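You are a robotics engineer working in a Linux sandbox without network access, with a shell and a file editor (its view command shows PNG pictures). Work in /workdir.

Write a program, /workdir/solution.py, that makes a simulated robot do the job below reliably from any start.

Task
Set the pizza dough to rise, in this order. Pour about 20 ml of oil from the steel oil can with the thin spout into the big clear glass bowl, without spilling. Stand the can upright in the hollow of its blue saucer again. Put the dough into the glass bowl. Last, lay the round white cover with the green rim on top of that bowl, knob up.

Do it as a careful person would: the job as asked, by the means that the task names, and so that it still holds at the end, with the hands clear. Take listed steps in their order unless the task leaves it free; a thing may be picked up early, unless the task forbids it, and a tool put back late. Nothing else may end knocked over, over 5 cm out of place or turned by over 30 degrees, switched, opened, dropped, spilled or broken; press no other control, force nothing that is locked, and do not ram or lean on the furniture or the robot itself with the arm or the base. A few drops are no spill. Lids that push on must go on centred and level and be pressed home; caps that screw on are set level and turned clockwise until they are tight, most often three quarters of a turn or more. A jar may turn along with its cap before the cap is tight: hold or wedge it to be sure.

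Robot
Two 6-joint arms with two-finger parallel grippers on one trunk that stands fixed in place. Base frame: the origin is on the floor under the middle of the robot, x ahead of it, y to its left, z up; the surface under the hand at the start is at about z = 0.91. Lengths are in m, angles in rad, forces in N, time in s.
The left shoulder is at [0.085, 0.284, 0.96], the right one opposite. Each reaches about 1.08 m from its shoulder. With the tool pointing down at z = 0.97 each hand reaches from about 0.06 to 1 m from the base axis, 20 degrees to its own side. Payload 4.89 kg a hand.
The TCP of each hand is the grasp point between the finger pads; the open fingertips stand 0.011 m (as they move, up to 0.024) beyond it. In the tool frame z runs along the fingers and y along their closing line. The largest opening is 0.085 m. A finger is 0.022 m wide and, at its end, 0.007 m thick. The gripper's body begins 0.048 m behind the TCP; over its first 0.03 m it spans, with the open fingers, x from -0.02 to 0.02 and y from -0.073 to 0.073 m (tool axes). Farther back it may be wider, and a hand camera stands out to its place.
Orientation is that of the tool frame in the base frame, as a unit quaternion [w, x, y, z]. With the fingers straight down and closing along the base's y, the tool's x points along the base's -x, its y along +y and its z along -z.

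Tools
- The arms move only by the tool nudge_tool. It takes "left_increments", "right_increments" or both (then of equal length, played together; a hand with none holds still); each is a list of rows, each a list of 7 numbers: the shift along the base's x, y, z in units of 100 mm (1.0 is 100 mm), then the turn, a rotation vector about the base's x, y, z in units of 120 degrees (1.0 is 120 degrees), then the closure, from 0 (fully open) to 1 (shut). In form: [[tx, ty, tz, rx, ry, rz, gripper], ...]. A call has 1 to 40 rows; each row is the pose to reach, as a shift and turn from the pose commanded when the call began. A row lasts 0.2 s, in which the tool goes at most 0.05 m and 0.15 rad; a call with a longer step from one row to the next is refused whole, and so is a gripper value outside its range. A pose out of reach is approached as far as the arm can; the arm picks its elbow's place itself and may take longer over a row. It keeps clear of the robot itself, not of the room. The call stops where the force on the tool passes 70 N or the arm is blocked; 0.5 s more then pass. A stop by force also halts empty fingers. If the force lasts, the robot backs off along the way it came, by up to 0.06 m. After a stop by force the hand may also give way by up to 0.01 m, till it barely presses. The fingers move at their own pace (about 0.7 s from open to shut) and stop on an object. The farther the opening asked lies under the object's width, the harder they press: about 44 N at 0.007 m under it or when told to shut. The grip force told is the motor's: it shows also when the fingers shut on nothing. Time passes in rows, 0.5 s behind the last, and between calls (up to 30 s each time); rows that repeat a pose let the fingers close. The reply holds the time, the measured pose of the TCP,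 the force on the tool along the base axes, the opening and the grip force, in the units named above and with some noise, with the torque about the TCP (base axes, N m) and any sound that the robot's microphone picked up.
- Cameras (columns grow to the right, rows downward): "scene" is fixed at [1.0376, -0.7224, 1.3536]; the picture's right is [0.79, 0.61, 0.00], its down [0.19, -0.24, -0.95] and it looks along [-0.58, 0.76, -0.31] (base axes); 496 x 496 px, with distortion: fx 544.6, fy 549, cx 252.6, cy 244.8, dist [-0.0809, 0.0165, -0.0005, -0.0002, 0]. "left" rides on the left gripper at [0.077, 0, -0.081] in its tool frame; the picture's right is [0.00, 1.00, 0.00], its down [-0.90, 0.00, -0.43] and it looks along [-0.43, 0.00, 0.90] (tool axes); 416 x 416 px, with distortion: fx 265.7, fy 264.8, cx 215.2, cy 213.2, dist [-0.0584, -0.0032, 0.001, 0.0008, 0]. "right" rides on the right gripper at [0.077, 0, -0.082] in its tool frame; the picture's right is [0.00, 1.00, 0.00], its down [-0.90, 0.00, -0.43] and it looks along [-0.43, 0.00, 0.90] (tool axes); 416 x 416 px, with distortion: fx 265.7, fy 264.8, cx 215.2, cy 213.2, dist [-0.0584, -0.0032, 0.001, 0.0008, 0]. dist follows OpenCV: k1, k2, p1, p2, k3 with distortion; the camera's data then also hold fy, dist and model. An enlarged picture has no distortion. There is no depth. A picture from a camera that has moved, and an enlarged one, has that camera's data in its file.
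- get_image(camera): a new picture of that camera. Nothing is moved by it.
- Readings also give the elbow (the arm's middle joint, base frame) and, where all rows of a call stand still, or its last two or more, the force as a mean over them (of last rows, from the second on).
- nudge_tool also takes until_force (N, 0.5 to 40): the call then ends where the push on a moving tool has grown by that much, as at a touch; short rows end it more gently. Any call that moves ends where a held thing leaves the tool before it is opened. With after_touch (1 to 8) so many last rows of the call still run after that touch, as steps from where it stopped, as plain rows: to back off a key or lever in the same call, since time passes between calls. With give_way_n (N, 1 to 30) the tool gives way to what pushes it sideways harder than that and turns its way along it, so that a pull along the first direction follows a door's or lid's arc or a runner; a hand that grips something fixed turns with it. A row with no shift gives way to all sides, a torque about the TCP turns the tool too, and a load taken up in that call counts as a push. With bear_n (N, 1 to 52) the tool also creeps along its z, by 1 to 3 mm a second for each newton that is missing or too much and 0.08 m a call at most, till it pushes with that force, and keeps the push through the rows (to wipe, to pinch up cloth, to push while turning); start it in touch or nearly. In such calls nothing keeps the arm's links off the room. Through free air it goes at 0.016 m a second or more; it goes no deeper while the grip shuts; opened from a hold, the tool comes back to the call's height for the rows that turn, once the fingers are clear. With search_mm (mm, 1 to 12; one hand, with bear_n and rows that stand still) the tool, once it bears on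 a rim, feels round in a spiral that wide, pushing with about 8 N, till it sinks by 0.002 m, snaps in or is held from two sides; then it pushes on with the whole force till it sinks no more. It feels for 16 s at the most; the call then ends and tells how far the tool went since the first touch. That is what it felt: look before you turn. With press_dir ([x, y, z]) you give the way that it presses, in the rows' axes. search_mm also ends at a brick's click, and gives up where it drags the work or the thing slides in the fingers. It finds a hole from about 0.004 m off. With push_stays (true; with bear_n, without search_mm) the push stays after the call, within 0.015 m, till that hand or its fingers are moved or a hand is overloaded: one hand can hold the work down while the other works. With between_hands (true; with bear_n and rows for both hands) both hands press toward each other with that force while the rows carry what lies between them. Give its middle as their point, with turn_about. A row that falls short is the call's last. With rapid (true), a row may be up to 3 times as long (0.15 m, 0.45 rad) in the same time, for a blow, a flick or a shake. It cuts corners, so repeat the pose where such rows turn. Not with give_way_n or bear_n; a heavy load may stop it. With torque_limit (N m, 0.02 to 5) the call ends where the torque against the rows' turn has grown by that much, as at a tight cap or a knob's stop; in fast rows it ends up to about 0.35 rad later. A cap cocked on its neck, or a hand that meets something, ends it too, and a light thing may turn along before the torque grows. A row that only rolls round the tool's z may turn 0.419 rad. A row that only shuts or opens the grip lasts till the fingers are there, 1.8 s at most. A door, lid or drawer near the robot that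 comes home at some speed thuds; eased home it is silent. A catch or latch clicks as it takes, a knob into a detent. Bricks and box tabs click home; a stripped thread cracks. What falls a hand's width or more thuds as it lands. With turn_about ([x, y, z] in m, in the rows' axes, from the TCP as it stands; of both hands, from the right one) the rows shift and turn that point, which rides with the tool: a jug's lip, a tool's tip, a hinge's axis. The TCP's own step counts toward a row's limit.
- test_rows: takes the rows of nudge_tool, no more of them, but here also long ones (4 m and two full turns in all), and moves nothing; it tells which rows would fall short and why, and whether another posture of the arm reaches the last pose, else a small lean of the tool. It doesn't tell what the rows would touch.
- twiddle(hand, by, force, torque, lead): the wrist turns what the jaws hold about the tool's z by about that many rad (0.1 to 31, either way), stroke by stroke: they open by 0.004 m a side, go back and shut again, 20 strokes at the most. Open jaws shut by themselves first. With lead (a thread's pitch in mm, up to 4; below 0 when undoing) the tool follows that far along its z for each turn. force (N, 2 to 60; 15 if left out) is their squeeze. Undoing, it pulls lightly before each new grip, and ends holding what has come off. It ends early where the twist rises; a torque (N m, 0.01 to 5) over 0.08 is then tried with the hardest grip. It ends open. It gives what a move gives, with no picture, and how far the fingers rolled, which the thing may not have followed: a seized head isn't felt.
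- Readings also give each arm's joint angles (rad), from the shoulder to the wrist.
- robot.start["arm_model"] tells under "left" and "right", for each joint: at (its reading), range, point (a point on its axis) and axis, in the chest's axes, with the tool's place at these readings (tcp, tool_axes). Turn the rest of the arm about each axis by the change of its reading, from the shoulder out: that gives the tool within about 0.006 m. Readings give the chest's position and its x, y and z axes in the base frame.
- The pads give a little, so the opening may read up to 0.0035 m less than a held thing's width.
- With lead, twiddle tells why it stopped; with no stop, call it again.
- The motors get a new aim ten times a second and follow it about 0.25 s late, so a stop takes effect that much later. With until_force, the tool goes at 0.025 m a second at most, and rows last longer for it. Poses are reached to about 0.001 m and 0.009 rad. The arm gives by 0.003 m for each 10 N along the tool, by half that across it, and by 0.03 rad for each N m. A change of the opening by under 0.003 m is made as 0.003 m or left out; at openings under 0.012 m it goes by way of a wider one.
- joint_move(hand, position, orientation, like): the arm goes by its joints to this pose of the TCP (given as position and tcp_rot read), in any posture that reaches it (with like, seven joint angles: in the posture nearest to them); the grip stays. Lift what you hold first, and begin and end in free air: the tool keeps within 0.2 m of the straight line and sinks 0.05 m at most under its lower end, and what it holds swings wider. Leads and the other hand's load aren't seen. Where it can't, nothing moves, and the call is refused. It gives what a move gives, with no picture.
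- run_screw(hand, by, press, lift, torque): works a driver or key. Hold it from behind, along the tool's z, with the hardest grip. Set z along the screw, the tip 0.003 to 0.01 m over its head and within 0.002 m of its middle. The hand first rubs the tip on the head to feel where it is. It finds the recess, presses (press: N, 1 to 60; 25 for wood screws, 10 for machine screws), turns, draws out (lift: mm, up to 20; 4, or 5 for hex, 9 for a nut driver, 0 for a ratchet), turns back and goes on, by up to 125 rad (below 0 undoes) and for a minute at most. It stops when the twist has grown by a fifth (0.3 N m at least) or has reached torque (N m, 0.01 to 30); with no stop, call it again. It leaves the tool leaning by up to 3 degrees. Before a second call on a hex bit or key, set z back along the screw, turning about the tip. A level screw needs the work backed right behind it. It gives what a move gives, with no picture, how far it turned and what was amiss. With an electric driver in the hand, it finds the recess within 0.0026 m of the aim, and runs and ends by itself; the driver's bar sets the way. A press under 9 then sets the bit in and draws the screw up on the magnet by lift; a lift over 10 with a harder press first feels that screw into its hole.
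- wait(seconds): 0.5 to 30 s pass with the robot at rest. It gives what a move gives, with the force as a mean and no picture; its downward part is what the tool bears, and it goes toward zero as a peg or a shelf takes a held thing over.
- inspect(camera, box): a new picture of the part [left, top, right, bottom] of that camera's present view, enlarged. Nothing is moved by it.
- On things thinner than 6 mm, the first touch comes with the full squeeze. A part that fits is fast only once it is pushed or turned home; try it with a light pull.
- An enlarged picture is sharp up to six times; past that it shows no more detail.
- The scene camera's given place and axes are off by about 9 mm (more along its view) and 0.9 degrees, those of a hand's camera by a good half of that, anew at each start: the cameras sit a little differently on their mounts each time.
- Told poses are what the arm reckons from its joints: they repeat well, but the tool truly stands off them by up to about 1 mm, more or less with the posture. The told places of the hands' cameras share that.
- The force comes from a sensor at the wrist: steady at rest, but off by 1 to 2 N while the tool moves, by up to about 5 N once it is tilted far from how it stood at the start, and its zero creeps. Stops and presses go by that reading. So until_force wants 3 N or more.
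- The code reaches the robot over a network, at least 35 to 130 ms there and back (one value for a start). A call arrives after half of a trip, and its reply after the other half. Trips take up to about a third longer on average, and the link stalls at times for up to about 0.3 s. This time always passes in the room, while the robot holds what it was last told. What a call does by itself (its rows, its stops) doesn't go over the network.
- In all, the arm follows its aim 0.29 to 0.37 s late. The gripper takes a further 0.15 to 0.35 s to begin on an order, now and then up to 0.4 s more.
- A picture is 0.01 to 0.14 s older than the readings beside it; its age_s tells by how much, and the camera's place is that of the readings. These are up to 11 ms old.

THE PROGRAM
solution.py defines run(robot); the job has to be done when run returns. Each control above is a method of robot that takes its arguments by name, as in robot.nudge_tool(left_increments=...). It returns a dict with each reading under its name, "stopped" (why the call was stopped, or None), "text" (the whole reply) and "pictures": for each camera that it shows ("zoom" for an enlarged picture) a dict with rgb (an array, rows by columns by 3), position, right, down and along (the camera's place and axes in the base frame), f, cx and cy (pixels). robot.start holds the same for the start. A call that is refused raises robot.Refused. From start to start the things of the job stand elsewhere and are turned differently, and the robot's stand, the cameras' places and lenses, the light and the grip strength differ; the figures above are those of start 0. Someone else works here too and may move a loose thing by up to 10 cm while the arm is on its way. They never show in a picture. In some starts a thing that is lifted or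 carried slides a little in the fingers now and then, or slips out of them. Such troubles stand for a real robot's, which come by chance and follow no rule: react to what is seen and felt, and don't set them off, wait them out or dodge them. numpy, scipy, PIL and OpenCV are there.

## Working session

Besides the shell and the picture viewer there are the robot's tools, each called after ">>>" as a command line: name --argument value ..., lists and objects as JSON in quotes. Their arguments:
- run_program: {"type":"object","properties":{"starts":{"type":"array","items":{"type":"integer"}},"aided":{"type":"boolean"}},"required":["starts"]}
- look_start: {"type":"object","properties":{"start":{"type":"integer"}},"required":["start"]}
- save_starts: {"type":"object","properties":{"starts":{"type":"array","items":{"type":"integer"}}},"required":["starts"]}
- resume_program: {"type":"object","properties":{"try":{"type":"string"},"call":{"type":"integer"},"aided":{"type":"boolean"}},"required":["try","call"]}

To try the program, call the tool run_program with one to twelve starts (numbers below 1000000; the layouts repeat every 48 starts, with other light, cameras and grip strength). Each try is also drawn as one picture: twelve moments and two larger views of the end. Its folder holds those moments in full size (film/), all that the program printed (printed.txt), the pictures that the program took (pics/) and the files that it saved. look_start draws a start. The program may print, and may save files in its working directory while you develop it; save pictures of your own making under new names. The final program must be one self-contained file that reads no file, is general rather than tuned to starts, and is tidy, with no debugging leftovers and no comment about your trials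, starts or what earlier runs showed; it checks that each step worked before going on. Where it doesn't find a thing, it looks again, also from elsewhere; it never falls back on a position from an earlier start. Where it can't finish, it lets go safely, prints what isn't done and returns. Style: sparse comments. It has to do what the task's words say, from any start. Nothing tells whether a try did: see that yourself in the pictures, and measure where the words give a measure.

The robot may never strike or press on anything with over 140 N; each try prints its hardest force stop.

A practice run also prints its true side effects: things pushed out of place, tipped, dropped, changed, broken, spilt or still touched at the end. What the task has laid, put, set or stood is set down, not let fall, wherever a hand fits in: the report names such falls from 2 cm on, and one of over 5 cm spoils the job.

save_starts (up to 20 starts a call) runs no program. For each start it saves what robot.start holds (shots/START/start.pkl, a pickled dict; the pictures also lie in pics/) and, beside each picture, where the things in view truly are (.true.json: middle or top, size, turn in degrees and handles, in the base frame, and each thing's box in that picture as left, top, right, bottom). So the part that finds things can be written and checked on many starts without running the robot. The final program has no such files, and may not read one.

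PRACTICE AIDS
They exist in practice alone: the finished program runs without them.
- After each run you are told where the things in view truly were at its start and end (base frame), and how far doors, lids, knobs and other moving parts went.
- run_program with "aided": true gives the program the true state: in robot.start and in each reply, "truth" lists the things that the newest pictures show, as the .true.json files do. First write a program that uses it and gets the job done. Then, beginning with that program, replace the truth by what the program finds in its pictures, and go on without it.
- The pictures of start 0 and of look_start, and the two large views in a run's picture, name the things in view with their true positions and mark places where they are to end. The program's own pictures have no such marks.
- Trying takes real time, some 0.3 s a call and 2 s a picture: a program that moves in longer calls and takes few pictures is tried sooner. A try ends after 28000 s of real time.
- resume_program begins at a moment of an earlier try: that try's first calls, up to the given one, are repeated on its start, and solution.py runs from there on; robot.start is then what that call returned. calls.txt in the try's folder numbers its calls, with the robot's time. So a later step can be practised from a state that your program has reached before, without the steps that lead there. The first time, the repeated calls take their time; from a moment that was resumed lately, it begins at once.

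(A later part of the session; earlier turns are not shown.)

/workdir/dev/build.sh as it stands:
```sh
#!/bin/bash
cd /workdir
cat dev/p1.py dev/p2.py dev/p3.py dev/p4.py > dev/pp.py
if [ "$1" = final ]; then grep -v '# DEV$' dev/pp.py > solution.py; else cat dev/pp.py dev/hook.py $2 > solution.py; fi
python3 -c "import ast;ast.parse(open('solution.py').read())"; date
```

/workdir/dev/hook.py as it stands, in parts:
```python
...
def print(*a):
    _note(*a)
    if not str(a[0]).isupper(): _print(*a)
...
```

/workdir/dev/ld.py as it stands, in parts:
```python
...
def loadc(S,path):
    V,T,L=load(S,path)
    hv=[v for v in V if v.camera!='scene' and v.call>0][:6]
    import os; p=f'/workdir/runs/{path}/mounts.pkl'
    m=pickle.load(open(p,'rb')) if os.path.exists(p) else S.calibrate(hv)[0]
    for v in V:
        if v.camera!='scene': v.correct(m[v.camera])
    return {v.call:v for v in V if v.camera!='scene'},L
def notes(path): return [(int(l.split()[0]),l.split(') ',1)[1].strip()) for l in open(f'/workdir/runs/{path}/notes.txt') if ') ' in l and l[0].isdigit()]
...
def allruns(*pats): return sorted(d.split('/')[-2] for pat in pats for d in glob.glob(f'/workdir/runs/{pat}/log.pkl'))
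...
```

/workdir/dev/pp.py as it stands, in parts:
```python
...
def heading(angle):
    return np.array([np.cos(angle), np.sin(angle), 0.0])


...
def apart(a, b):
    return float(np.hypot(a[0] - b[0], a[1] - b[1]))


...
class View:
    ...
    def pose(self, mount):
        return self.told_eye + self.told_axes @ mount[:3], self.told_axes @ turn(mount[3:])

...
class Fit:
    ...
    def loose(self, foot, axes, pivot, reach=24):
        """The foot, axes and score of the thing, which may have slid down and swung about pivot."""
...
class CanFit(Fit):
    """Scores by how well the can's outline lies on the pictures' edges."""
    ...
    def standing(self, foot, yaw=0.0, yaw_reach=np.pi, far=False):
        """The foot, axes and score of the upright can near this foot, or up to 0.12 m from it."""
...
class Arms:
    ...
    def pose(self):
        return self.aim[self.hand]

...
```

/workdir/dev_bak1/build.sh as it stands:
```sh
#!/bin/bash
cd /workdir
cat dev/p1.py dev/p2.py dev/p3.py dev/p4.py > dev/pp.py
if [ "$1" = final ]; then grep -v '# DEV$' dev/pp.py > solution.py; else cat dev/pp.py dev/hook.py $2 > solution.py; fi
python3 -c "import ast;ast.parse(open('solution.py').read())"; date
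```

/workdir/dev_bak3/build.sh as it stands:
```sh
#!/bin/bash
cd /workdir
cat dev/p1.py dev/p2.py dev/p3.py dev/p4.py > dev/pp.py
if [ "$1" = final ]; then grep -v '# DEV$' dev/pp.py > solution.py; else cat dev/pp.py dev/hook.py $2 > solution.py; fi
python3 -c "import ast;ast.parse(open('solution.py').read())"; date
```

```bash
cd /workdir; head -c 29000 dev/p4.py
```

```text
# ---------------------------------------------------------------- grips and paths

def overhead(x, y, yaw):
    return np.array([x, y, TABLE + 0.39]), turn(yaw * DEG * Z) @ DOWN


SURVEY = [(overhead(0.48, 0.26, 75), overhead(0.48, -0.12, -75)),
          (overhead(0.64, 0.38, -85), overhead(0.62, -0.20, 85)),
          (overhead(0.70, 0.36, 0), overhead(0.70, -0.36, 0)),
          (overhead(0.62, 0.18, 0), overhead(0.62, -0.18, 0)),
          (overhead(0.44, 0.34, 30), overhead(0.42, -0.10, 0))]
CAN_GRIP_Z, CAN_OPENING, CAN_LIFT = 0.115, 0.079, 0.165
KNOB_GRIP_Z, CAN_ROOM, HOVER = KNOB_H - 0.002, COVER_R + 0.13, 0.038
HELD_DOUGH = np.r_[circle(0.09, 0.03) * [1, 0.65, 1], circle(0.05, 0.085)]  # its hull in the tool's frame

# From where the free hand's camera watches: bearing, distance and height.
WATCH_CAN = 100, 0.33, 0.42
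WATCH_OIL = 130, 0.2, 0.42
WATCH_DOUGH = 80, 0.33, 0.46
WATCH_COVER = 90, 0.38, 0.36


def can_path(foot, ahead):
    """Poses from over the can in to its grip: the fingers pass inside the spout and the handle."""
    return [(foot + height * Z - back * heading(ahead), turn(ahead * Z) @ turn((pitch - 90) * DEG * Y) @ DOWN)
            for back, height, pitch in ((0.11, 0.29, 78), (0.095, 0.2, 58), (0.072, 0.14, 45),
                                        (0.032, 0.12, 30), (0.003, CAN_GRIP_Z, 30))]


def can_approach(hand, foot, axes, bowl):
    """The path to the can, a little askew: that draws the low wrist inward, as far as the bowl leaves room."""
    def effort(path):
        return max(strain(hand, *pose) + max(0, 0.165 - apart(pose[0] + pose[1] @ [0.085, 0, -0.1], bowl))
                   for pose in path[1:])

    square = azimuth(axes[:, 1] * np.sign(axes[:, 1] @ (foot - ARM_BASE[hand])))
    path = min((can_path(foot, square + SIDE[hand] * skew * DEG) for skew in (6, 9, 12, 3)), key=effort)
    lean = axes @ levelled(axes).T
    return [(foot + lean @ (position - foot), lean @ hand_axes) for position, hand_axes in path]


def dough_grip(hand, middle, length, bowl):
    """The hand's axes: closing across the dough, if it can with its camera away from the bowl."""
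    yaw = length if heading(length) @ (bowl - middle) > 0 else length + np.pi
    return min((turn(angle * Z) @ DOWN for angle in (yaw, yaw + np.pi)),
               key=lambda axes: round(strain(hand, middle, axes), 3))


def dough_carry(hand, bowl, height):
    """The hand over the bowl, its camera to its own side, leaning as far as the reach needs."""
    out = azimuth(bowl - ARM_BASE[hand])
    upright = turn((out - SIDE[hand] * 80 * DEG) * Z) @ DOWN
    leaning = (turn(lean * DEG * heading(out - np.pi / 2)) @ upright for lean in range(0, 46, 5))
    return min(((at(bowl, height), axes) for axes in leaning), key=lambda pose: strain(hand, *pose))


def knob_grip(hand, foot, slant, standby, bowl, can):
    """The hand's axes at the cover and over the bowl: the same lean, camera upward."""
    obstacles = (at(bowl, RIM_Z), 0.125), (can + 0.16 * Z, 0.08), (can + 0.21 * Z, 0.02)

    def axes(yaw, lean):
        return turn(SIDE[hand] * yaw * DEG * Z) @ turn(lean * DEG * Y) @ DOWN

    def effort(hand_axes, *feet):
        poses = [(hand, point + KNOB_GRIP_Z * Z, hand_axes) for point in feet]
        return sum(strain(*pose) + crowding(*pose, obstacles) for pose in poses)

    def taking(yaw, lean):
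        leaning = slant @ axes(yaw, lean)
        return (effort(leaning, foot, foot + 0.16 * slant[:, 2]) + max(0, leaning[2, 2] + 0.55)
                + effort(axes(yaw, lean), standby) + 2e-5 * abs(yaw + 75) + 5e-5 * abs(lean - 20))

    def laying(yaw, lean):
        return effort(axes(yaw, lean), at(bowl, COVER_SEAT), at(bowl, COVER_SEAT + 0.1)) + 1e-5 * abs(yaw + 135)

    choices = [(min((taking(yaw, lean), yaw) for yaw in range(-195, -29, 15)),
                min((laying(yaw, lean), yaw) for yaw in range(-195, -104, 15)), lean) for lean in range(10, 56, 5)]
    (_, first), (_, last), lean = min(choices, key=lambda choice: choice[0][0] + choice[1][0])
    return slant @ axes(first, lean), axes(last, lean)


def clear_of(point, obstacle, distance):
    away = at(point - obstacle, 0)
    return point + unit(away) * max(0, distance - np.linalg.norm(away))


# ---------------------------------------------------------------- the job

class Job:
    """Each thing is taken by the hand on its side of the bowl, while the other hand's camera watches."""

    def __init__(self, robot):
        self.arms = Arms(robot)
        self.troubles = Failed, robot.Refused
        self.bowl = self.saucer = self.can = self.dough = self.cover = None
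        self.cover_home = None
        self.thing = None  # what is being handled
        self.home = None  # while that is held: its own place and the hand's axes there
        self.in_hand = None  # its foot and axes in the working hand's frame
        self.missed_at = None  # where a thing last seemed to have gone from
        self.oil, self.pours_left = 0.0, 4

    def attempt(self, thing, step, needed):
        """Does a step. After a mishap it puts back what it holds, looks round and tries again."""
        self.thing = thing
        for count in range(10):
            try:
                if count or self.bowl is None:
                    self.survey(needed)
                return step()
            except self.troubles as trouble:
                print(f"Trouble with the {thing}: {trouble}")
                if not self.clear_hands():
                    break
        return False

    def survey(self, needed):
        arms = self.arms
        arms.use("left")
        views = [arms.look(hand) for hand in HANDS]
        for left, right in SURVEY:
            arms.move([left], right, rest=2, exact=False)
            views += [arms.look(hand) for hand in HANDS]
            if len(views) < 6:
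                continue
            mounts, agreeing = calibrate(views)
            if agreeing > 200:
                arms.mounts, seen = mounts, find_things(views)
                if all(name in seen for name in needed):
                    vars(self).update(seen)
                    return
        raise Failed("not all of these were found: " + ", ".join(needed))

    def use_hand_near(self, place):
        self.arms.use("left" if place[1] > self.bowl[1] else "right")

    def may_have_moved(self, place, seen_there):
        """A thing that was missed at this place before, and then found there after all, is merely hard to see."""
        if seen_there or (self.missed_at is not None and apart(place, self.missed_at) < 0.005):
            return False
        self.missed_at = place
        return True

    # ---- holding, carrying and letting go

    def hold(self, foot, thing_axes):
        position, axes = self.arms.measured(self.arms.hand)
        self.in_hand = (foot - position) @ axes, axes.T @ thing_axes

    def held_pose(self):
        position, axes = self.arms.measured(self.arms.hand)
        return position + axes @ self.in_hand[0], axes @ self.in_hand[1]

    def held_screen(self, fit):
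        foot, axes = self.held_pose()
        return [foot + fit.hull @ axes.T]

    def holding(self, foot, axes):
        """The hand's pose that gives what it holds this foot and these axes."""
        hand_axes = axes @ self.in_hand[1].T
        return foot - hand_axes @ self.in_hand[0], hand_axes

    def holding_level(self, foot, hand_axes):
        return self.holding(foot, levelled(hand_axes @ self.in_hand[1]))

    def carrying(self, foot, hand_axes):
        """The path that takes the held thing to this foot, level; the cover's goes round the can."""
        end = self.holding_level(foot, hand_axes)
        if self.thing != "cover":
            return [end]
        path, (can, can_axes) = glide(self.arms.hand, self.arms.pose, end, 0.05, 0.33), self.can
        for part, room in ((can, CAN_ROOM), (can + SPOUT[-1, 0] * can_axes[:, 0], CAN_ROOM - SPOUT[-1, 0])):
            path = [(clear_of(position, part, min(room, apart(end[0], part))), axes) for position, axes in path]
        return path

    def check_hold(self, fit):
        """Measures anew how the thing sits in the hand."""
        arms = self.arms
        if arms.opening(arms.hand) < 0.01:
            raise Failed("it is no longer in the hand")
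        foot, axes = self.held_pose()
        views = [arms.look(arms.hand)]
        if apart(foot, arms.aim[arms.other][0]) < 0.37:
            views.append(arms.zoom(arms.other, foot + axes @ fit.middle, 0.165))
        seen, seen_axes, score = fit(views).loose(foot, axes, arms.measured(arms.hand)[0])
        if score < fit.least:
            raise Failed("it is not seen between the fingers")
        change = np.linalg.norm(seen - foot + fit.hull @ (seen_axes - axes).T, axis=1).max()
        share = 0.5 if change < 0.009 else 1  # a small change is largely the fit's own scatter
        swing = Rotation.from_matrix(seen_axes @ axes.T).as_rotvec()
        self.hold(foot + share * (seen - foot), turn(share * swing) @ axes)

    def check_slide(self, fit):
        if np.linalg.norm(self.in_hand[0]) > fit.hangs_safely:
            raise Failed("it has slid too far in the fingers")

    def close_up(self, place, rings, fit):
        level, radius, _ = rings[0]
        return self.arms.zoom(self.arms.other, place + level * Z, radius + 0.04, self.held_screen(fit))

    def hover(self, place, rings, watch, fit, path):
        """Follows path(place) until the round thing is seen to be there. Gives its place and picture."""
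        arms, (bearing, offset, height) = self.arms, watch
        changes = [0, -25, 25, -50]
        for _ in range(7):
            arms.move(path(place), arms.watching(place, bearing + changes[0], offset, height),
                      step=0.03, swing=0.12, rest=2)
            rough, _ = find_round([arms.look(arms.other, self.held_screen(fit))], rings, place)
            view = self.close_up(rough, rings, fit)
            found, score = find_round([view], rings, rough, 0.02)
            if score < 0.2:
                changes = changes[1:] + changes[:1]
            elif apart(found, place) < 0.007:
                self.check_hold(fit)
                return place, view
            else:
                place = found
        raise Failed("the place that it is to go to is not to be seen")

    def still_there(self, place, rings, fit, before):
        now = self.close_up(place, rings, fit)
        before.screens = now.screens
        before.correct(self.arms.mounts[before.camera])
        was, clear = find_round([before], rings, place, 0.008)
        return find_round([now], rings, was, 0.003)[1] > 0.85 * clear

    def set_down(self, place, rings, watch, fit, path, seat_z, hand_axes):
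        """Lowers the held thing onto a round one until it is felt and seen to rest level there."""
        arms = self.arms
        for _ in range(4):
            place, before = self.hover(place, rings, watch, fit, path)
            self.check_slide(fit)
            seat = at(place, seat_z)
            arms.move(self.carrying(seat + HOVER * Z, hand_axes), step=0.018, swing=0.07)
            if self.may_have_moved(place, self.still_there(place, rings, fit, before)):
                continue
            self.check_hold(fit)
            arms.move([self.holding_level(seat + height * Z, hand_axes) for height in (0.028, 0.015)],
                      step=0.008, swing=0.05)
            touched = arms.shift(-0.03 * Z, step=0.0015, touch=4)
            self.check_hold(fit)
            foot, axes = self.held_pose()
            if touched and np.linalg.norm(foot - seat) < 0.009 and axes[2, 2] > np.cos(6 * DEG):
                self.let_go()
                return place
            arms.shift(HOVER * Z, step=0.008)
        raise Failed("it doesn't come to rest in its place")

    def let_go(self):
        arms, (position, axes), self.home = self.arms, self.arms.pose, None
        if self.thing == "can" and axes[2, 2] > -0.8:
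            arms.grip(CAN_OPENING)
            path = can_path(position - CAN_GRIP_Z * Z, azimuth(axes[:, 2]))
            arms.move([(position - 0.03 * axes[:, 2], axes), path[2]], step=0.012, swing=0.08, rest=0)
            arms.move(path[1::-1], step=0.03, rest=2, exact=False)
        else:
            arms.grip(max(0.065, arms.opening_asked[arms.hand]))
            arms.shift(0.05 * Z, step=0.012, rest=0, exact=False)
            arms.opening_asked[arms.hand] = OPEN
            arms.move([(at(position, max(position[2] + 0.05, RIM_Z + 0.14)), axes)], rest=2, exact=False)

    def put_back(self):
        arms, (home, axes), foot = self.arms, self.home, self.held_pose()[0]
        if apart(foot, home) > 0.06:
            arms.shift(max(0, RIM_Z + HOVER - foot[2]) * Z, step=0.02, rest=0)
            arms.move(self.carrying(at(home, RIM_Z + HOVER), axes), step=0.02, swing=0.1)
        arms.move([self.holding_level(home + 0.025 * Z, axes)], step=0.015, swing=0.1)
        arms.shift(-0.06 * Z, step=0.003, touch=5)

    def clear_hands(self):
        for _ in range(3):
            try:
                if self.home and self.arms.grip(0) > 0.007:
                    self.put_back()
                self.let_go()
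                return True
            except self.troubles as trouble:
                print(f"Trouble in letting go: {trouble}")
        return False

    # ---- oil

    def oil_bowl(self):
        self.use_hand_near(self.saucer)
        if not self.pours_left:
            self.watch_can(0)
            if self.can_is_home():
                return self.oil >= ENOUGH_ML
        self.take_can()
        while self.pours_left and self.oil < ENOUGH_ML:
            self.pour()
        self.pours_left = 0
        hand_axes = self.home[1]
        self.saucer = self.set_down(self.saucer, SAUCER, WATCH_CAN, CanFit,
                                    lambda saucer: [self.holding_level(saucer + CAN_LIFT * Z, hand_axes)],
                                    SAUCER_FLOOR, hand_axes)
        if not self.can_is_home():
            raise Failed("it doesn't stand in its saucer")
        return self.oil >= ENOUGH_ML

    def watch_can(self, change):
        arms = self.arms
        foot = at(self.can[0] if self.can else self.saucer, SAUCER_FLOOR)
        bearing = azimuth(ARM_BASE[arms.hand] - foot) + change * DEG
        arms.opening_asked[arms.hand] = CAN_OPENING
        arms.move([arms.viewpoint(arms.hand, foot + 0.09 * Z, bearing, 0.19, 0.3)],
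                  arms.watching(foot, *WATCH_CAN), rest=2, exact=False)
        return foot

    def see_can(self, near):
        fit = CanFit([self.arms.look(self.arms.hand)])
        return any(self.note_can(*fit.standing(near, far=far)) for far in (False, True))

    def see_can_leaning(self, near):
        arms = self.arms
        fit = CanFit([arms.look(arms.hand), arms.zoom(arms.other, near + CanFit.middle, 0.165)])
        return self.note_can(*fit.leaning(near, azimuth(self.can[1][:, 0])))

    def note_can(self, foot, axes, score, least=0.25):
        if score > least:
            self.can = foot, axes
        return score > least

    def can_is_home(self):
        return self.see_can(at(self.saucer, SAUCER_FLOOR)) and apart(self.can[0], self.saucer) < 0.008

    def near_can(self):
        """Finds the can and brings the open hand close to it."""
        arms = self.arms
        for change in (0, 0, 30, -30):
            aimed = self.watch_can(change)
            upright = self.see_can(aimed)
            if not (upright or (self.can and self.see_can_leaning(aimed))) or apart(self.can[0], aimed) > 0.04:
                continue
            (foot, axes), path = self.can, can_approach(arms.hand, *self.can, self.bowl)
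            arms.move(path[:3], step=0.03, rest=2)
            fit = CanFit([arms.look(arms.hand)])
            if not upright or self.note_can(*fit.standing(foot, azimuth(axes[:, 0]), 24 * DEG), least=0.21):
                return
            arms.move(path[1::-1], step=0.03, rest=0)
        raise Failed("it is not to be seen standing")

    def take_can(self):
        arms = self.arms
        self.near_can()
        arms.move(can_approach(arms.hand, *self.can, self.bowl)[2:], step=0.012, swing=0.08)
        self.hold(*self.can)
        self.check_hold(CanFit)
        if self.may_have_moved(self.can[0], apart(self.held_pose()[0], self.can[0]) < 0.01):
            raise Failed("it has moved")
        if not 0.054 < arms.grip(0) < 0.068:
            raise Failed("the fingers missed its body")
        self.hold(*self.can)
        self.home = at(self.saucer, SAUCER_FLOOR), arms.pose[1]
        arms.shift(0.03 * Z, step=0.008, rest=0)
        arms.move([self.holding_level(self.can[0] + CAN_LIFT * Z, arms.pose[1])], step=0.02)
        self.check_hold(CanFit)

    def pour_pose(self, bowl, spout, tilt):
        cos, sin = np.cos(tilt * DEG), np.sin(tilt * DEG)
        tip = at(bowl, RIM_Z + 0.025 + max(0.19 * cos - 0.028 * sin, 0.125 * cos - 0.01 * sin, 0.015))
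        axes = turn(spout * Z) @ turn(tilt * DEG * Y)
        return self.holding(tip - 0.03 * heading(spout) - axes @ (SPOUT[-1, :2] @ [X, Z]), axes)

    def spout_heading(self, bowl):
        hand = self.arms.hand
        square = azimuth(bowl - ARM_BASE[hand]) + 90 * DEG * np.sign(self.in_hand[1][1, 0])
        return min((square + SIDE[hand] * change * DEG for change in (10, 25, -5, 40, -20)),
                   key=lambda spout: max(strain(hand, *self.pour_pose(bowl, spout, tilt)) for tilt in (0, 45, 90)))

    def pour(self):
        """Tips the can until a thin stream runs, and back when the puddle is large enough."""
        arms = self.arms
        self.bowl, _ = self.hover(self.bowl, BOWL, WATCH_OIL, CanFit,
                                  lambda bowl: [self.pour_pose(bowl, self.spout_heading(bowl), 0)])
        bowl, spout, earlier = self.bowl, self.spout_heading(self.bowl), self.oil

        def tip(start, end, rest):
            tilts = np.linspace(start, end, int(abs(end - start) / 7) + 2)[1:]
            arms.move([self.pour_pose(bowl, spout, tilt) for tilt in tilts], rest=rest)
            return end

        def bowl_view():
            return arms.zoom(arms.other, at(bowl, BOWL_FLOOR), 0.11)

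        self.pours_left -= 1
        tilt = tip(0, 15, 1)
        before, history, flow = bowl_view(), [], 0.0
        for _ in range(80):
            view = bowl_view()
            if find_round([view], BOWL, bowl, 0.008)[1] < 0.21:
                break
            reading, clock = earlier + puddle_gain(before, view, bowl), arms.state["clock"]
            pooled = reading < self.oil - 6  # once the puddle spreads into a pool, it can't be gauged
            self.oil = max(self.oil, reading)
            history = history[-3:] + [(clock, self.oil)]
            flow = min((self.oil - history[0][1]) / max(clock - history[0][0], 0.5), 3.2)
            print("POUR", tilt, round(self.oil, 1), round(flow, 2))  # DEV
            if self.oil + 1.8 * flow >= OIL_ML or pooled or (tilt >= 95 and flow < 0.05):
                self.pours_left = 0
                break
            more = 5 if self.oil < earlier + 1 else 1.5 if flow < 0.8 else 0
            tilt = tip(tilt, min(tilt + more, 95), 0)
        self.oil += 1.2 * flow  # what runs on while the can is tipped back
        tilt = tip(tilt, max(tilt - 25, 0), 8)
        print("FINAL", self.oil, earlier + puddle_gain(before, bowl_view(), bowl))  # DEV
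        tip(tilt, 0, 1)
        print(f"About {self.oil:.0f} ml of oil are in the bowl.")
        self.check_hold(CanFit)

    # ---- dough

    def see_dough(self, near, slack, z=TABLE + 0.025):
        found = find_dough([self.arms.look(self.arms.hand)], near, [(self.cover[0], COVER_R + 0.01)], z)
        return found if found and apart(found[0], near) < slack else None

    def see_bowl(self):
        position, axes = self.arms.measured(self.arms.hand)
        screens = [position + HELD_DOUGH @ axes.T] if self.home else []
        found, score = find_round([self.arms.look(hand, screens) for hand in HANDS], BOWL, self.bowl)
        if score > 0.17:
            self.bowl = found
        return score > 0.17

    def take_dough(self):
        """Sinks the open fingers into the dough on both sides, then shuts them."""
        arms = self.arms
        arms.move([(at(self.dough[0], TABLE + 0.2), dough_grip(arms.hand, *self.dough, self.bowl))],
                  arms.watching(self.bowl, *WATCH_DOUGH), rest=2)
        found = self.see_dough(self.dough[0], 0.12)
        if not found:
            raise Failed("it is not where it was expected")
        middle, axes = found[0], dough_grip(arms.hand, *found, self.bowl)
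        arms.move([(at(middle, TABLE + 0.17), axes)], step=0.03, rest=2)
        empty = arms.lift_force()
        for height, step in ((0.08, 0.03), (0.052, 0.007)):
            arms.move([(at(middle, TABLE + height), axes)], step=step)
            if self.may_have_moved(middle, self.see_dough(middle, 0.015)):
                raise Failed("it has moved")
        arms.move([(at(middle, TABLE + 0.02), axes)], step=0.006)
        arms.grip(0)
        self.home = at(middle, TABLE), axes
        self.hold(at(middle, TABLE - 0.035), np.eye(3))  # it hangs lower than it lay
        arms.shift(0.025 * Z, step=0.004)
        arms.shift(0.06 * Z, step=0.01, rest=2)
        print("DOUGH", arms.opening(arms.hand), arms.lift_force() - empty)  # DEV
        if arms.lift_force() > empty - 4:
            raise Failed("it didn't come along")

    def place_dough(self):
        arms = self.arms
        if apart(self.dough[0], self.bowl) < 0.06:
            return True
        self.use_hand_near(self.dough[0])
        self.take_dough()
        carry = RIM_Z + 0.135
        arms.shift((carry - arms.pose[0][2]) * Z, step=0.03, rest=0)
        for _ in range(4):
            arms.move([dough_carry(arms.hand, self.bowl, carry)], step=0.03, rest=2)
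            aimed = self.bowl
            if self.see_bowl() and apart(self.bowl, aimed) < 0.015:
                break
        else:
            raise Failed("the bowl is not to be seen under it")
        arms.move([(at(self.bowl, BOWL_FLOOR + 0.1), arms.pose[1])], step=0.02, rest=0)
        arms.shift(-0.06 * Z, step=0.004, touch=7)
        self.let_go()
        arms.move([arms.viewpoint(arms.hand, self.bowl, SIDE[arms.hand] * 100 * DEG, 0.1, 0.4)], rest=2, exact=False)
        if not self.see_bowl():
            raise Failed("the bowl is not to be seen round it")
        if not self.see_dough(self.bowl, 0.05, BOWL_FLOOR + 0.035):
            raise Failed("it is not to be seen in the bowl")
        return True

    # ---- cover

    def beside(self, bowl):
        """Where the cover waits with the whole bowl in sight."""
        return min(at(bowl, 0) + circle(0.28, COVER_SEAT + HOVER),
                   key=lambda place: (apart(place, self.can[0]) < CAN_ROOM, apart(place, self.cover_home)))

    def take_cover(self):
        arms, (foot, slant) = self.arms, self.cover
        axes, last_axes = knob_grip(arms.hand, foot, slant, self.beside(self.bowl), self.bowl, self.can[0])
        arms.opening_asked[arms.hand] = OPEN
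        near = foot + 0.1 * slant[:, 2]
        arms.move([(at(near, TABLE + 0.28), axes), (near, axes)], arms.watching(self.bowl, *WATCH_COVER), rest=2)
        seen, _, score = CoverFit([arms.look(arms.hand)]).loose(foot, slant, foot, reach=0)
        if score < 0.4 or np.linalg.norm(seen - foot) > 0.012:
            raise Failed("it is not where it was expected")
        foot = at(seen, foot[2])
        arms.move([(foot + 0.07 * slant[:, 2], axes)], step=0.015, rest=0)
        if arms.move([(foot + KNOB_GRIP_Z * slant[:, 2], axes)], step=0.005, touch=8):
            raise Failed("the fingers met something on the way to its knob")
        if not 0.03 < arms.grip(0) < 0.045:
            raise Failed("the fingers missed its knob")
        self.hold(foot, slant)
        self.home = self.cover_home, self.holding_level(foot, axes)[1]
        position, forward = arms.pose[0], max(0, 0.35 - foot[0]) * X  # away from the shoulder
        arms.move([(position + 0.01 * Z, axes), (position + HOVER * Z + forward, axes)], step=0.012)
        self.check_hold(CoverFit)
        self.check_slide(CoverFit)
        arms.move([self.holding_level(at(self.held_pose()[0], COVER_SEAT + HOVER), axes)], step=0.025, rest=0)
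        return last_axes

    def place_cover(self):
        if self.cover_home is None or self.cover[0][2] < TABLE + 0.005:
            self.cover_home = at(self.cover[0], TABLE)
        self.use_hand_near(self.cover_home)
        arms, hand_axes = self.arms, self.take_cover()
        self.bowl = self.set_down(self.bowl, BOWL, WATCH_COVER, CoverFit,
                                  lambda bowl: self.carrying(self.beside(bowl), self.home[1]), COVER_SEAT, hand_axes)
        found, score = find_round([arms.look(arms.hand)], COVER, self.bowl, z=COVER_SEAT)
        if score < 0.35 or apart(found, self.bowl) > 0.01:
            raise Failed("it doesn't lie squarely on the bowl")
        arms.shift(0.06 * Z, exact=False)
        return True


def run(robot):
    job = Job(robot)
    steps = [("oil poured and can put back", "can", job.oil_bowl, ("bowl", "saucer", "dough", "cover")),
             ("dough in the bowl", "dough", job.place_dough, ("bowl", "dough")),
             ("cover on the bowl", "cover", job.place_cover, ("cover",))]
    while steps and job.attempt(*steps[0][1:]):
        del steps[0]
    print("Not done: " + "; ".join(step[0] for step in steps) if steps else "The dough is set to rise.")
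```

```bash
cd /workdir; cat dev/evh.py; cat dev/ld.py; cat dev/hook.py; cat dev/dry.py; nproc
```

```text
import os; os.environ['OMP_NUM_THREADS']='1'; os.environ['OPENBLAS_NUM_THREADS']='1'
from ld import *
import importlib,copy,itertools
S=importlib.import_module(sys.argv[1]); import pp
cv2.setNumThreads(1)
from multiprocessing import Pool
H=pickle.load(open('H.pkl','rb')); H=H[:-9:int(sys.argv[2])]+H[-9:]
def fat(v):
    w=S.View.__new__(S.View); w.__dict__=dict(v.__dict__); w.rgb=v.rgb.astype(np.float32); w.free=v.free.astype(np.float32); return w
def one(i):
    h=H[i]; rng=np.random.default_rng(i); fit=S.CanFit([fat(v) for v in h['views']]); f,a=h['foot'],h['axes']; p=h['hand'][0]; out=[]
    for k in range(2):
        t=time.process_time()
        a0=a@S.turn(k*rng.uniform(-10,10)*S.DEG*S.Z)@S.turn(k*rng.uniform(-12,12)*S.DEG*S.X)
        f0=p+a0@a.T@(f-p)+k*rng.uniform(0,0.03)*a0[:,2]+rng.normal(0,0.0015,3)
        F,A,s=fit.loose(f0,a0,p)
        out.append([*((F-f)@a*1000),*(S.Rotation.from_matrix(a.T@A).as_rotvec()/S.DEG),s,time.process_time()-t])
    F,A,s=fit.loose(f-0.02*a[:,2],a,p); out.append([*((F-f)@a*1000),0,0,0,s,0])
    return out
with Pool(2) as P: R=np.array(P.map(one,range(len(H))))
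np.set_printoptions(precision=2,suppress=True,linewidth=150)
for k in range(2):
    r=R[:,k]; bad=np.linalg.norm(r[:,:3],axis=1)>9
    print('trial',k,'n',len(r),'bad',bad.sum(),[(H[i]['run'][-3:],H[i]['call']) for i in np.where(bad)[0]][:8]); print('  mean',r[~bad].mean(0),'sd',r[~bad].std(0),'min score',r[~bad,6].min().round(3))
w=np.linalg.norm(R[:,2,:3],axis=1)>10; q=R[w,2,6]/R[w,0,6]; print('wrong/true score ratio',np.percentile(q,(50,90,99,100)),'wrong max',R[w,2,6].max().round(3))
import pickle,glob,time,sys
sys.path.insert(0,'/workdir/dev')
from mont import mont,lab
import numpy as np
def load(S,path):
    L=pickle.load(open(glob.glob(f'/workdir/runs/{path}/log.pkl')[0],'rb'))
    views=[];T={};last=None
    for i,(n,k,o) in enumerate(L):
        if 'clock' in o: last=o
        T=dict(T); T.update({t['name']:t for t in o.get('truth',[])})
        for c,p in o['pictures'].items():
            c=k.get('camera',c)
            f=()
            if c!='scene':
                q=last[c+'_tcp_rot']; f=S.finger_boxes(np.array(last[c+'_position']),S.Rotation.from_quat([*q[1:],q[0]]).as_matrix(),last[c+'_grip_width'])
            v=S.View(c,p,screens=f); v.T=T; v.call=i; v.last=last; v.zoom=n=='inspect'; views.append(v)
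    return views,T,L
import cv2
def draw(S,v,base,axes):
    im=cv2.resize(v.rgb.astype(np.uint8)[...,::-1],None,fx=2,fy=2,interpolation=cv2.INTER_CUBIC)
    p,t,seen=S.can_outline((v.eye-base)@axes)
    for u in v.project(p[seen]@axes.T+base): cv2.circle(im,tuple(int(round(x*2+0.5)) for x in u),2,(0,255,0),-1)
    return im
def loadc(S,path):
    V,T,L=load(S,path)
    hv=[v for v in V if v.camera!='scene' and v.call>0][:6]
    import os; p=f'/workdir/runs/{path}/mounts.pkl'
    m=pickle.load(open(p,'rb')) if os.path.exists(p) else S.calibrate(hv)[0]
    for v in V:
        if v.camera!='scene': v.correct(m[v.camera])
    return {v.call:v for v in V if v.camera!='scene'},L
def notes(path): return [(int(l.split()[0]),l.split(') ',1)[1].strip()) for l in open(f'/workdir/runs/{path}/notes.txt') if ') ' in l and l[0].isdigit()]
def pose(S,o,h):
    q=o[h+'_tcp_rot']; return np.array(o[h+'_position']),S.Rotation.from_quat([*q[1:],q[0]]).as_matrix()
def bgr(v,size=None): 
    im=np.ascontiguousarray(v.rgb.astype(np.uint8)[...,::-1]); return im
def dots(im,v,pts,col,r=1):
    for u in v.project(pts): cv2.circle(im,(int(round(u[0])),int(round(u[1]))),r,col,-1)
def allruns(*pats): return sorted(d.split('/')[-2] for pat in pats for d in glob.glob(f'/workdir/runs/{pat}/log.pkl'))
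def cases(n):
    for v in pickle.load(open(f'/workdir/dev/{n}.pkl','rb')):
        import copy; v=copy.copy(v); v.rgb=v.rgb.astype(np.float32); v.free=v.free.astype(np.float32); yield v
import json,os
def loadpics(S,path,opening=lambda call,cam:0.085,zoomcam='right'):
    """Views of a try without a log."""
    V={}; tool={}
    for f in sorted(glob.glob(f'/workdir/runs/{path}/pics/*.png')):
        call,cam=os.path.basename(f)[:-4].split('_'); call=int(call)
        if cam=='scene': continue
        p=json.load(open(f[:-4]+'.json')); p['rgb']=cv2.imread(f)[...,::-1]
        zoom=cam=='zoom'; cam=zoomcam if zoom else cam
        v=S.View(cam,p); v.call=call; v.zoom=zoom
        ca=np.array([[0,1,0],[-0.9026,0,-0.4305],[-0.4305,0,0.9026]]).T
        a=S.Rotation.from_matrix(v.told_axes@ca.T).as_matrix(); v.hand=(v.told_eye-a@[0.077,0,-0.0815],a)
        v.screens=S.finger_boxes(*v.hand,opening(call,cam)); v.correct(np.zeros(6))
        if call: V[call]=v
    p=f'/workdir/runs/{path}/mounts.pkl'
    if not os.path.exists(p): pickle.dump(S.calibrate([V[k] for k in sorted(V)[:6]])[0],open(p,'wb'))
    m=pickle.load(open(p,'rb'))
    for v in V.values(): v.correct(m[v.camera])
    return V


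# ---- development logging
import pickle as _pk, time as _t, traceback as _tb
_run = run
_notes = []
def _fmt(x):
    if isinstance(x, np.ndarray):
        if x.shape == (3, 3): return 'yaw %.1f tilt %.1f' % (azimuth(x[:, 0]) / DEG, np.arccos(min(1, x[2, 2])) / DEG)
        return str(np.round(x, 4).tolist())
    if isinstance(x, (tuple, list)): return ' '.join(map(_fmt, x))
    if isinstance(x, (float, np.floating)): return '%.3f' % x
    return str(x)[:200]
class _Rec:
    def __init__(s, robot):
        s.r = robot; s.log = [('start', {}, robot.start)]; s.start = robot.start; s.Refused = robot.Refused; s.clock = 0; s.truth = {}; s.t0 = _t.time()
    def __getattr__(s, n):
        f = getattr(s.r, n)
        def g(**k):
            o = f(**k); s.log.append((n, k, o)); s.clock = o.get('clock', s.clock)
            if o['stopped']: _note('STOP', o['stopped'][:90])
            for _l in o['text'].split('\n'):
                if 'sound' in _l or 'heard' in _l or 'out of reach' in _l or 'short by' in _l: _note('TEXT', _l)
            for t in o.get('truth', []):
                if t['name'] in ('oil can lid', 'round bowl cover', 'glass mixing bowl', 'blue saucer', 'pizza dough'):
                    s.truth[t['name']] = t
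            return o
        return g
_rec = None; _depth = [0]
def _note(*a):
    _notes.append('%d %.1f (%d) ' % (len(_rec.log) - 1, _rec.clock, _t.time() - _rec.t0) + ' '.join(map(_fmt, a)))
def _wrap(f, name):
    def g(*a, **k):
        _depth[0] += 1
        try: r = f(*a, **k)
        finally: _depth[0] -= 1
        if not _depth[0]:
            tag = [n for n in ('BOWL', 'SAUCER', 'COVER') if len(a) > 1 and a[1] is globals()[n]]
            _note(name, *tag, r)
        return r
    return g
for _n in ('find_round', 'find_dough', 'cover_pose'):
    if _n in globals(): globals()[_n] = _wrap(globals()[_n], _n)
CanFit.standing = _wrap(CanFit.standing, 'standing'); Fit.loose = _wrap(Fit.loose, 'loose')
_print = print
def print(*a):
    _note(*a)
    if not str(a[0]).isupper(): _print(*a)
def run(robot):
    global _rec
    _rec = _Rec(robot)
    try: _run(_rec)
    except Exception: _print(_tb.format_exc()[-700:])
    finally:
        _note('END'); _pk.dump(_rec.log, open('log.pkl', 'wb')); open('notes.txt', 'w').write('\n'.join(_notes) + '\n')
import os; os.environ['OMP_NUM_THREADS']='1'; os.environ['OPENBLAS_NUM_THREADS']='1'
import sys,json,types,traceback,numpy as np, pp as S, caps as C
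from pp import at,DEG,Z,TABLE
W=types.SimpleNamespace()
class Fake:
    class Refused(Exception): pass
    def __init__(s):
        s.p={'left':(np.array([.43,.25,1.27]),S.DOWN),'right':(np.array([.4,-.15,1.27]),S.DOWN)}; s.w=dict(left=.085,right=.085); s.t=0; s.held=None
        s.start=s.state(); ca=np.array([[0,1,0],[-0.9026,0,-0.4305],[-0.4305,0,0.9026]])
        s.start['pictures']={h:dict(rgb=np.zeros((416,416,3)),f=265,cx=215,cy=213,position=p+a@[.077,0,-.081],right=a@ca[0],down=a@ca[1],along=a@ca[2]) for h,(p,a) in s.p.items()}
    def state(s,stop=None):
        o=dict(stopped=stop,clock=s.t)
        for h,(p,a) in s.p.items():
            q=S.Rotation.from_matrix(a).as_quat(); o.update({h+'_position':p,h+'_tcp_rot':[q[3],*q[:3]],h+'_grip_width':s.w[h],h+'_ft_force':[0,0,-6*bool(s.held)]})
        return o
    def nudge_tool(s,until_force=None,**k):
        p0=dict(s.p); j=W.job; hand=j.arms.hand; n=len(next(iter(k.values()))); s.t+=0.2*n+1
        where='/'.join(f.name for f in traceback.extract_stack() if f.filename.endswith('pp.py') and f.name not in('run','attempt','move','shift','grip'))
        for i in range(n):
            for key,rows in k.items():
                h=key.split('_')[0]; r=np.array(rows[i]); s.p[h]=(p0[h][0]+r[:3]/10,S.turn(r[3:6]*120*DEG)@p0[h][1])
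                if h==hand:
                    if r[6]==1 and not s.held: f,a=W.pose[j.thing]; s.held=((f-s.p[h][0])@s.p[h][1],s.p[h][1].T@a)
                    if r[6]<1: s.held=None
                    s.w[h]=dict(can=.061,dough=.02,cover=.038)[j.thing] if s.held else .085*(1-r[6])
            if s.held: p,a=s.p[hand]; W.pose[j.thing]=(p+a@s.held[0],a@s.held[1])
            if i%2==0 or i==n-1: s.check(where,hand,j.thing)
            if until_force and s.held and W.pose[j.thing][0][2]<dict(can=.9145,dough=.92,cover=1.0205)[j.thing]: return s.state('as was asked')
        return s.state()
    def check(s,where,hand,thing):
        def rec(key,v,part=''):
            if v<W.res.get(key,(1e9,))[0]: W.res[key]=(v,part,where)
        A={h:C.arm(h,*s.p[h]) for h in S.HANDS}; O=dict(mixer=W.M,bowl=W.B,can=C.can(*W.pose['can']),cover=C.cover(*W.pose['cover']))
        for h in S.HANDS:
            role='W' if h==hand else 'o'
            rec(role+'strain',round(min(1000*(0.845-S.posture(h,*s.p[h])[1]),300*(0.42-S.posture(h,*s.p[h])[0]),300*(3.15-abs(S.posture(h,*s.p[h])[2])))),str(np.round(S.posture(h,*s.p[h]),2)))
            for n,o in O.items():
                parts={k:v for k,v in A[h].items() if not(h==hand and n==thing and k in('fingers','cam','flange'))}
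                rec(f'{role}-{n}',*C.worst(parts,o))
            rec(role+'-table',*min((round(1000*(v[:,2]-v[:,3]-TABLE).min()),k) for k,v in A[h].items() if k not in('upper','fingers')))
        rec('arms',*C.worst(A['left'],np.concatenate(list(A['right'].values()))))
        if s.held and thing!='dough':
            for n in O:
                if n!=thing and not(n=='bowl' and thing=='cover'): rec(f'{thing}-{n}',round(1000*C.gap(O[thing],O[n]))+10)
class FV:
    camera='left'; screens=()
    def correct(s,m): pass
S.Arms.look=S.Arms.zoom=lambda *a,**k:FV()
S.calibrate=lambda v:({h:np.zeros(6) for h in S.HANDS},999 if len(v)>=8 else 0)
S.find_round=lambda v,rings,*a,**k:(W.saucer if rings is S.SAUCER else W.bowl,0.5)
S.find_dough=lambda *a,**k:(at(W.pose['dough'][0],.935),np.pi/2)
S.find_things=lambda v:dict(bowl=W.bowl,saucer=W.saucer,cover=W.pose['cover'],dough=S.find_dough())
S.Fit.__init__=lambda s,v:None
S.CanFit.standing=S.CanFit.loose=lambda *a,**k:(*W.pose['can'],1)
S.CoverFit.loose=lambda *a,**k:(*W.pose['cover'],1)
def pg(*a):
    W.oil+=3*(W.pose['can'][1][2,2]<np.cos(74*DEG)); return W.oil
S.puddle_gain=pg; S.print=lambda *a:print(*a) if a[0].startswith(('Trou','Not')) else None
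_k=S.knob_grip
def kg(*a):
    r=_k(*a); W.kg=[round(np.arccos(-r[0][2,2])/DEG)]+[round(S.SIDE[a[0]]*S.azimuth(-x[:,0])/DEG) for x in r]; return r
S.knob_grip=kg
_i=S.Job.__init__
def init(s,r): _i(s,r); W.job=s
S.Job.__init__=init
def one(a):
    name,c,b,v,s=a; c=np.array(c)
    W.saucer,W.bowl,W.oil,W.res=at(c,TABLE),at(b,TABLE),0,{}
    yaw=0 if s>0 else np.pi
    W.pose=dict(can=(at(c,.914),S.turn((yaw-114*DEG)*Z)),cover=(at(v,TABLE),np.eye(3)),dough=(at(c+s*np.array([-.097,-.549]),TABLE-.035),np.eye(3)))
    W.M=C.mixer(c+s*np.array([.174,.266]),yaw-82*DEG); W.B=C.bowl(b)
    S.run(Fake())
    return f'{name} b{np.round(b,2)} c{np.round(v,2)} {W.kg}: '+'; '.join(f"{k} {x[0]} {x[1]} @{'/'.join(x[2].split('/')[-2:])}" for k,x in W.res.items() if x[0]<LIM)
if __name__=='__main__':
    LAY=json.load(open('lay.json')); LIM=int(sys.argv[2]); J=[]
    for n,(c,b,v,s) in LAY.items():
        if len(sys.argv)>3 and n not in sys.argv[3:]: continue
        if sys.argv[1]=='real': J.append((n,c,b,v,s))
        else:
            k=np.array(eval(sys.argv[1])); J.append((n,k,k-s*(np.array(b)-c),k-s*(np.array(v)-c),-1))
    from multiprocessing import Pool
    for r in Pool(2).imap(one,J): print(r)
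2
```

```bash
cd /workdir/dev; ./build.sh; time python3 evh.py pp 12
```

```text
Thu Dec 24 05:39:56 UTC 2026
trial 0 n 33 bad 0 []
  mean [ 0.42 -0.    0.42  0.27 -0.12  0.43  0.26  2.21] sd [1.18 1.44 1.18 0.69 0.48 0.85 0.03 0.17] min score 0.197
trial 1 n 33 bad 0 []
  mean [ 0.39  0.07  0.37  0.28 -0.11  0.36  0.26  2.23] sd [1.13 1.48 1.13 0.62 0.38 0.87 0.03 0.15] min score 0.195
wrong/true score ratio [0.47 0.54 0.56 0.56] wrong max 0.135
real	2m0.122s
user	3m40.474s
sys	0m0.508s
```

```bash
cd /workdir; ls runs | tail -50 | tr '\n' ' '; grep -h standing runs/018_start*/notes.txt | head -30; cat dev/mkh.py
```

```text
013_start66 013_start67 014_start100 014_start101 014_start104 014_start105 014_start106 014_start107 014_start48 014_start56 014_start66 014_start67 014_start97 014_start98 015_start102 015_start103 015_start108 015_start110 015_start112 015_start154 015_start96 015_start99 016_start113 016_start114 016_start115 016_start147 016_start149 016_start150 016_start153 016_start154 016_start156 016_start157 016_start158 016_start159 017_start20 017_start21 017_start22 017_start23 017_start24 017_start25 017_start26 017_start27 017_start28 017_start29 017_start30 017_start31 018_start24 018_start27 018_start29 018_start30 10 18.8 (47) standing [0.6154, 0.2264, 0.914] yaw -114.0 tilt 0.0 0.412
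12 22.2 (54) standing [0.6162, 0.2264, 0.914] yaw -112.0 tilt 0.0 0.300
87 91.0 (379) standing [0.6152, 0.2256, 0.914] yaw -114.0 tilt 0.0 0.447
10 19.1 (48) standing [0.7144, 0.277, 0.914] yaw -115.0 tilt 0.0 0.398
12 22.6 (55) standing [0.7158, 0.2764, 0.914] yaw -113.0 tilt 0.0 0.319
83 91.4 (363) standing [0.7136, 0.2776, 0.914] yaw -114.0 tilt 0.0 0.425
10 18.9 (47) standing [0.6656, 0.2774, 0.914] yaw -114.0 tilt 0.0 0.423
12 22.3 (54) standing [0.667, 0.2774, 0.914] yaw -114.0 tilt 0.0 0.343
81 89.1 (350) standing [0.6652, 0.276, 0.914] yaw -114.0 tilt 0.0 0.464
10 19.0 (49) standing [0.6634, 0.28, 0.914] yaw -114.0 tilt 0.0 0.442
12 22.5 (56) standing [0.6634, 0.2806, 0.914] yaw -114.0 tilt 0.0 0.341
87 95.9 (386) standing [0.6634, 0.2812, 0.914] yaw -112.0 tilt 0.0 0.459
from ld import *
import pp as S
from multiprocessing import Pool
def slim(v):
    w=S.View.__new__(S.View); w.__dict__={k:x for k,x in v.__dict__.items() if k not in('last',)}
    w.rgb=v.rgb.astype(np.uint8); w.free=v.free.astype(np.uint8); return w
def one(r):
    p=f'/workdir/runs/{r}/mounts.pkl'
    if not os.path.exists(p):
        V,T,L=load(S,r); pickle.dump(S.calibrate([v for v in V if v.camera!='scene' and v.call>0][:6])[0],open(p,'wb'))
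    V,L=loadc(S,r); N=notes(r); out=[]
    for c,t in N:
        if t.startswith('DOUGH') or t.startswith('FAULT can'): break
        if t.startswith('loose') and c in V and V[c].zoom and c-1 in V:
            T=V[c].T; lid=np.array(T['oil can lid']['centre']); cen=np.array(T['steel oil can']['centre']); yaw=T['steel oil can']['yaw']*S.DEG
            est=np.array(eval(t[t.index('['):t.index(']')+1]))
            z=S.unit(lid-(cen-0.0055*S.heading(yaw)))
            if abs(np.linalg.norm(lid-cen)-0.096)>0.003 or np.linalg.norm(lid-0.18*z-est)>0.03: continue
            y=S.unit(np.cross(z,S.heading(yaw)))
            out.append(dict(run=r,call=c,views=[slim(V[c-1]),slim(V[c])],foot=lid-0.18*z,axes=np.stack([np.cross(y,z),y,z],1),hand=pose(S,V[c].last,V[c-1].camera)))
    return out
if __name__=='__main__':
    with Pool(2) as P: H=sum(P.map(one,allruns('013_*','014_*','016_*','018_*')),[])
    V=loadpics(S,'017_start24',lambda c,cam:0.061 if cam=='left' and 20<c<122 else 0.085)
    foot,axes=np.array([0.615,0.228,0.914]),S.turn(-114*S.DEG*S.Z); p,a=V[17].hand; ih=(foot+axes@[0.0015,0,-0.0055]-p)@a,a.T@axes@S.turn(-7.4*S.DEG*S.Z)
    for c in (75,80,85,90,97,101,107,114,118):
        p,a=V[c].hand; H.append(dict(run='017_24',call=c,views=[slim(V[c]),slim(V[c+1])],foot=p+a@ih[0],axes=a@ih[1],hand=(p,a)))
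    pickle.dump(H,open('H.pkl','wb')); print(len(H))
```

```bash
cd /workdir/dev; cat > evs.py <<'E'
import os; os.environ['OMP_NUM_THREADS']='1'; os.environ['OPENBLAS_NUM_THREADS']='1'
from ld import *
import pp as S
cv2.setNumThreads(1)
from multiprocessing import Pool
def one(r):
    V,L=loadc(S,r); N=[(c,t) for c,t in notes(r) if t.startswith('standing')]; out=[]
    if len(N)!=3: return None
    rng=np.random.default_rng(len(L))
    for k,(c,t) in enumerate(N):
        est=np.array(eval(t[t.index('['):t.index(']')+1])); fit=S.CanFit([V[c]]); yaw=float(t.split('yaw ')[1].split()[0])*S.DEG
        a=(yaw,24*S.DEG) if k==1 else ()
        f,ax,s=fit.standing(est,*a); off=S.heading(rng.uniform(0,6.3))*rng.uniform(0.03,0.08)
        out+=[s,S.apart(f,est)*1000,fit.standing(est+off,*a)[2]]
    c,t=[(c,t) for c,t in notes(r) if t.startswith('loose')][0]
    v=V[c-1] if V[c].zoom else V[c]; fit=S.CanFit([v]); p=pose(S,v.last,v.camera)[0]; f=np.array(eval(N[1][1][N[1][1].index('['):N[1][1].index(']')+1]))
    out+=[fit.loose(f,ax,p)[2],fit.loose(f+ax@[0.04,0,0],ax,p)[2],float(V[c].zoom)]
    return r,out
with Pool(2) as P:
    for x in P.imap(one,allruns('016_*','018_*','014_start10*')):
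        if x: print(x[0],np.round(x[1],3).tolist())
E
time python3 evs.py
```

```text
014_start100 [0.247, 0.2, 0.085, 0.283, 1.342, 0.068, 0.271, 0.8, 0.12, 0.315, 0.111, 1.0]
014_start101 [0.21, 0.6, 0.087, 0.271, 2.0, 0.066, 0.261, 0.6, 0.112, 0.272, 0.094, 1.0]
014_start104 [0.241, 0.8, 0.11, 0.269, 2.683, 0.063, 0.276, 1.523, 0.054, 0.312, 0.118, 1.0]
014_start105 [0.252, 0.8, 0.101, 0.318, 2.332, 0.064, 0.283, 0.8, 0.071, 0.316, 0.109, 1.0]
014_start106 [0.254, 1.523, 0.129, 0.305, 2.163, 0.061, 0.275, 1.523, 0.098, 0.318, 0.123, 1.0]
014_start107 [0.257, 0.6, 0.079, 0.285, 1.342, 0.074, 0.221, 0.0, 0.108, 0.304, 0.106, 1.0]
016_start113 [0.23, 1.0, 0.12, 0.264, 2.441, 0.079, 0.267, 0.0, 0.113, 0.299, 0.124, 1.0]
016_start114 [0.235, 1.0, 0.105, 0.287, 2.864, 0.071, 0.265, 1.342, 0.093, 0.304, 0.135, 1.0]
016_start115 [0.238, 0.849, 0.104, 0.285, 1.342, 0.077, 0.25, 1.897, 0.126, 0.315, 0.114, 1.0]
016_start147 [0.255, 0.6, 0.125, 0.325, 1.523, 0.082, 0.251, 0.8, 0.08, 0.308, 0.112, 1.0]
016_start149 [0.237, 0.6, 0.105, 0.281, 1.897, 0.088, 0.245, 1.4, 0.085, 0.281, 0.123, 1.0]
016_start150 [0.239, 0.6, 0.083, 0.264, 2.668, 0.074, 0.248, 1.4, 0.131, 0.324, 0.101, 1.0]
016_start153 [0.263, 0.6, 0.107, 0.234, 2.332, 0.057, 0.291, 1.2, 0.136, 0.31, 0.118, 1.0]
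016_start154 [0.252, 1.342, 0.12, 0.301, 1.98, 0.086, 0.287, 0.8, 0.092, 0.308, 0.127, 1.0]
016_start156 [0.24, 0.6, 0.109, 0.287, 2.088, 0.098, 0.267, 1.4, 0.085, 0.319, 0.129, 1.0]
016_start157 [0.227, 2.088, 0.105, 0.278, 2.163, 0.078, 0.267, 1.2, 0.099, 0.327, 0.135, 1.0]
016_start158 [0.248, 0.6, 0.117, 0.287, 2.864, 0.073, 0.262, 1.342, 0.093, 0.301, 0.126, 1.0]
016_start159 [0.252, 0.8, 0.099, 0.308, 2.864, 0.075, 0.281, 0.2, 0.106, 0.313, 0.129, 1.0]
018_start24 [0.245, 0.8, 0.086, 0.273, 2.088, 0.078, 0.288, 0.849, 0.089, 0.313, 0.126, 1.0]
018_start27 [0.231, 0.6, 0.104, 0.278, 2.088, 0.08, 0.264, 1.342, 0.106, 0.319, 0.093, 1.0]
018_start29 [0.244, 1.342, 0.105, 0.295, 1.342, 0.084, 0.275, 0.8, 0.113, 0.305, 0.133, 1.0]
018_start30 [0.265, 1.2, 0.083, 0.308, 2.441, 0.099, 0.294, 2.088, 0.096, 0.309, 0.138, 1.0]
real	0m43.940s
user	1m24.647s
sys	0m1.697s
```

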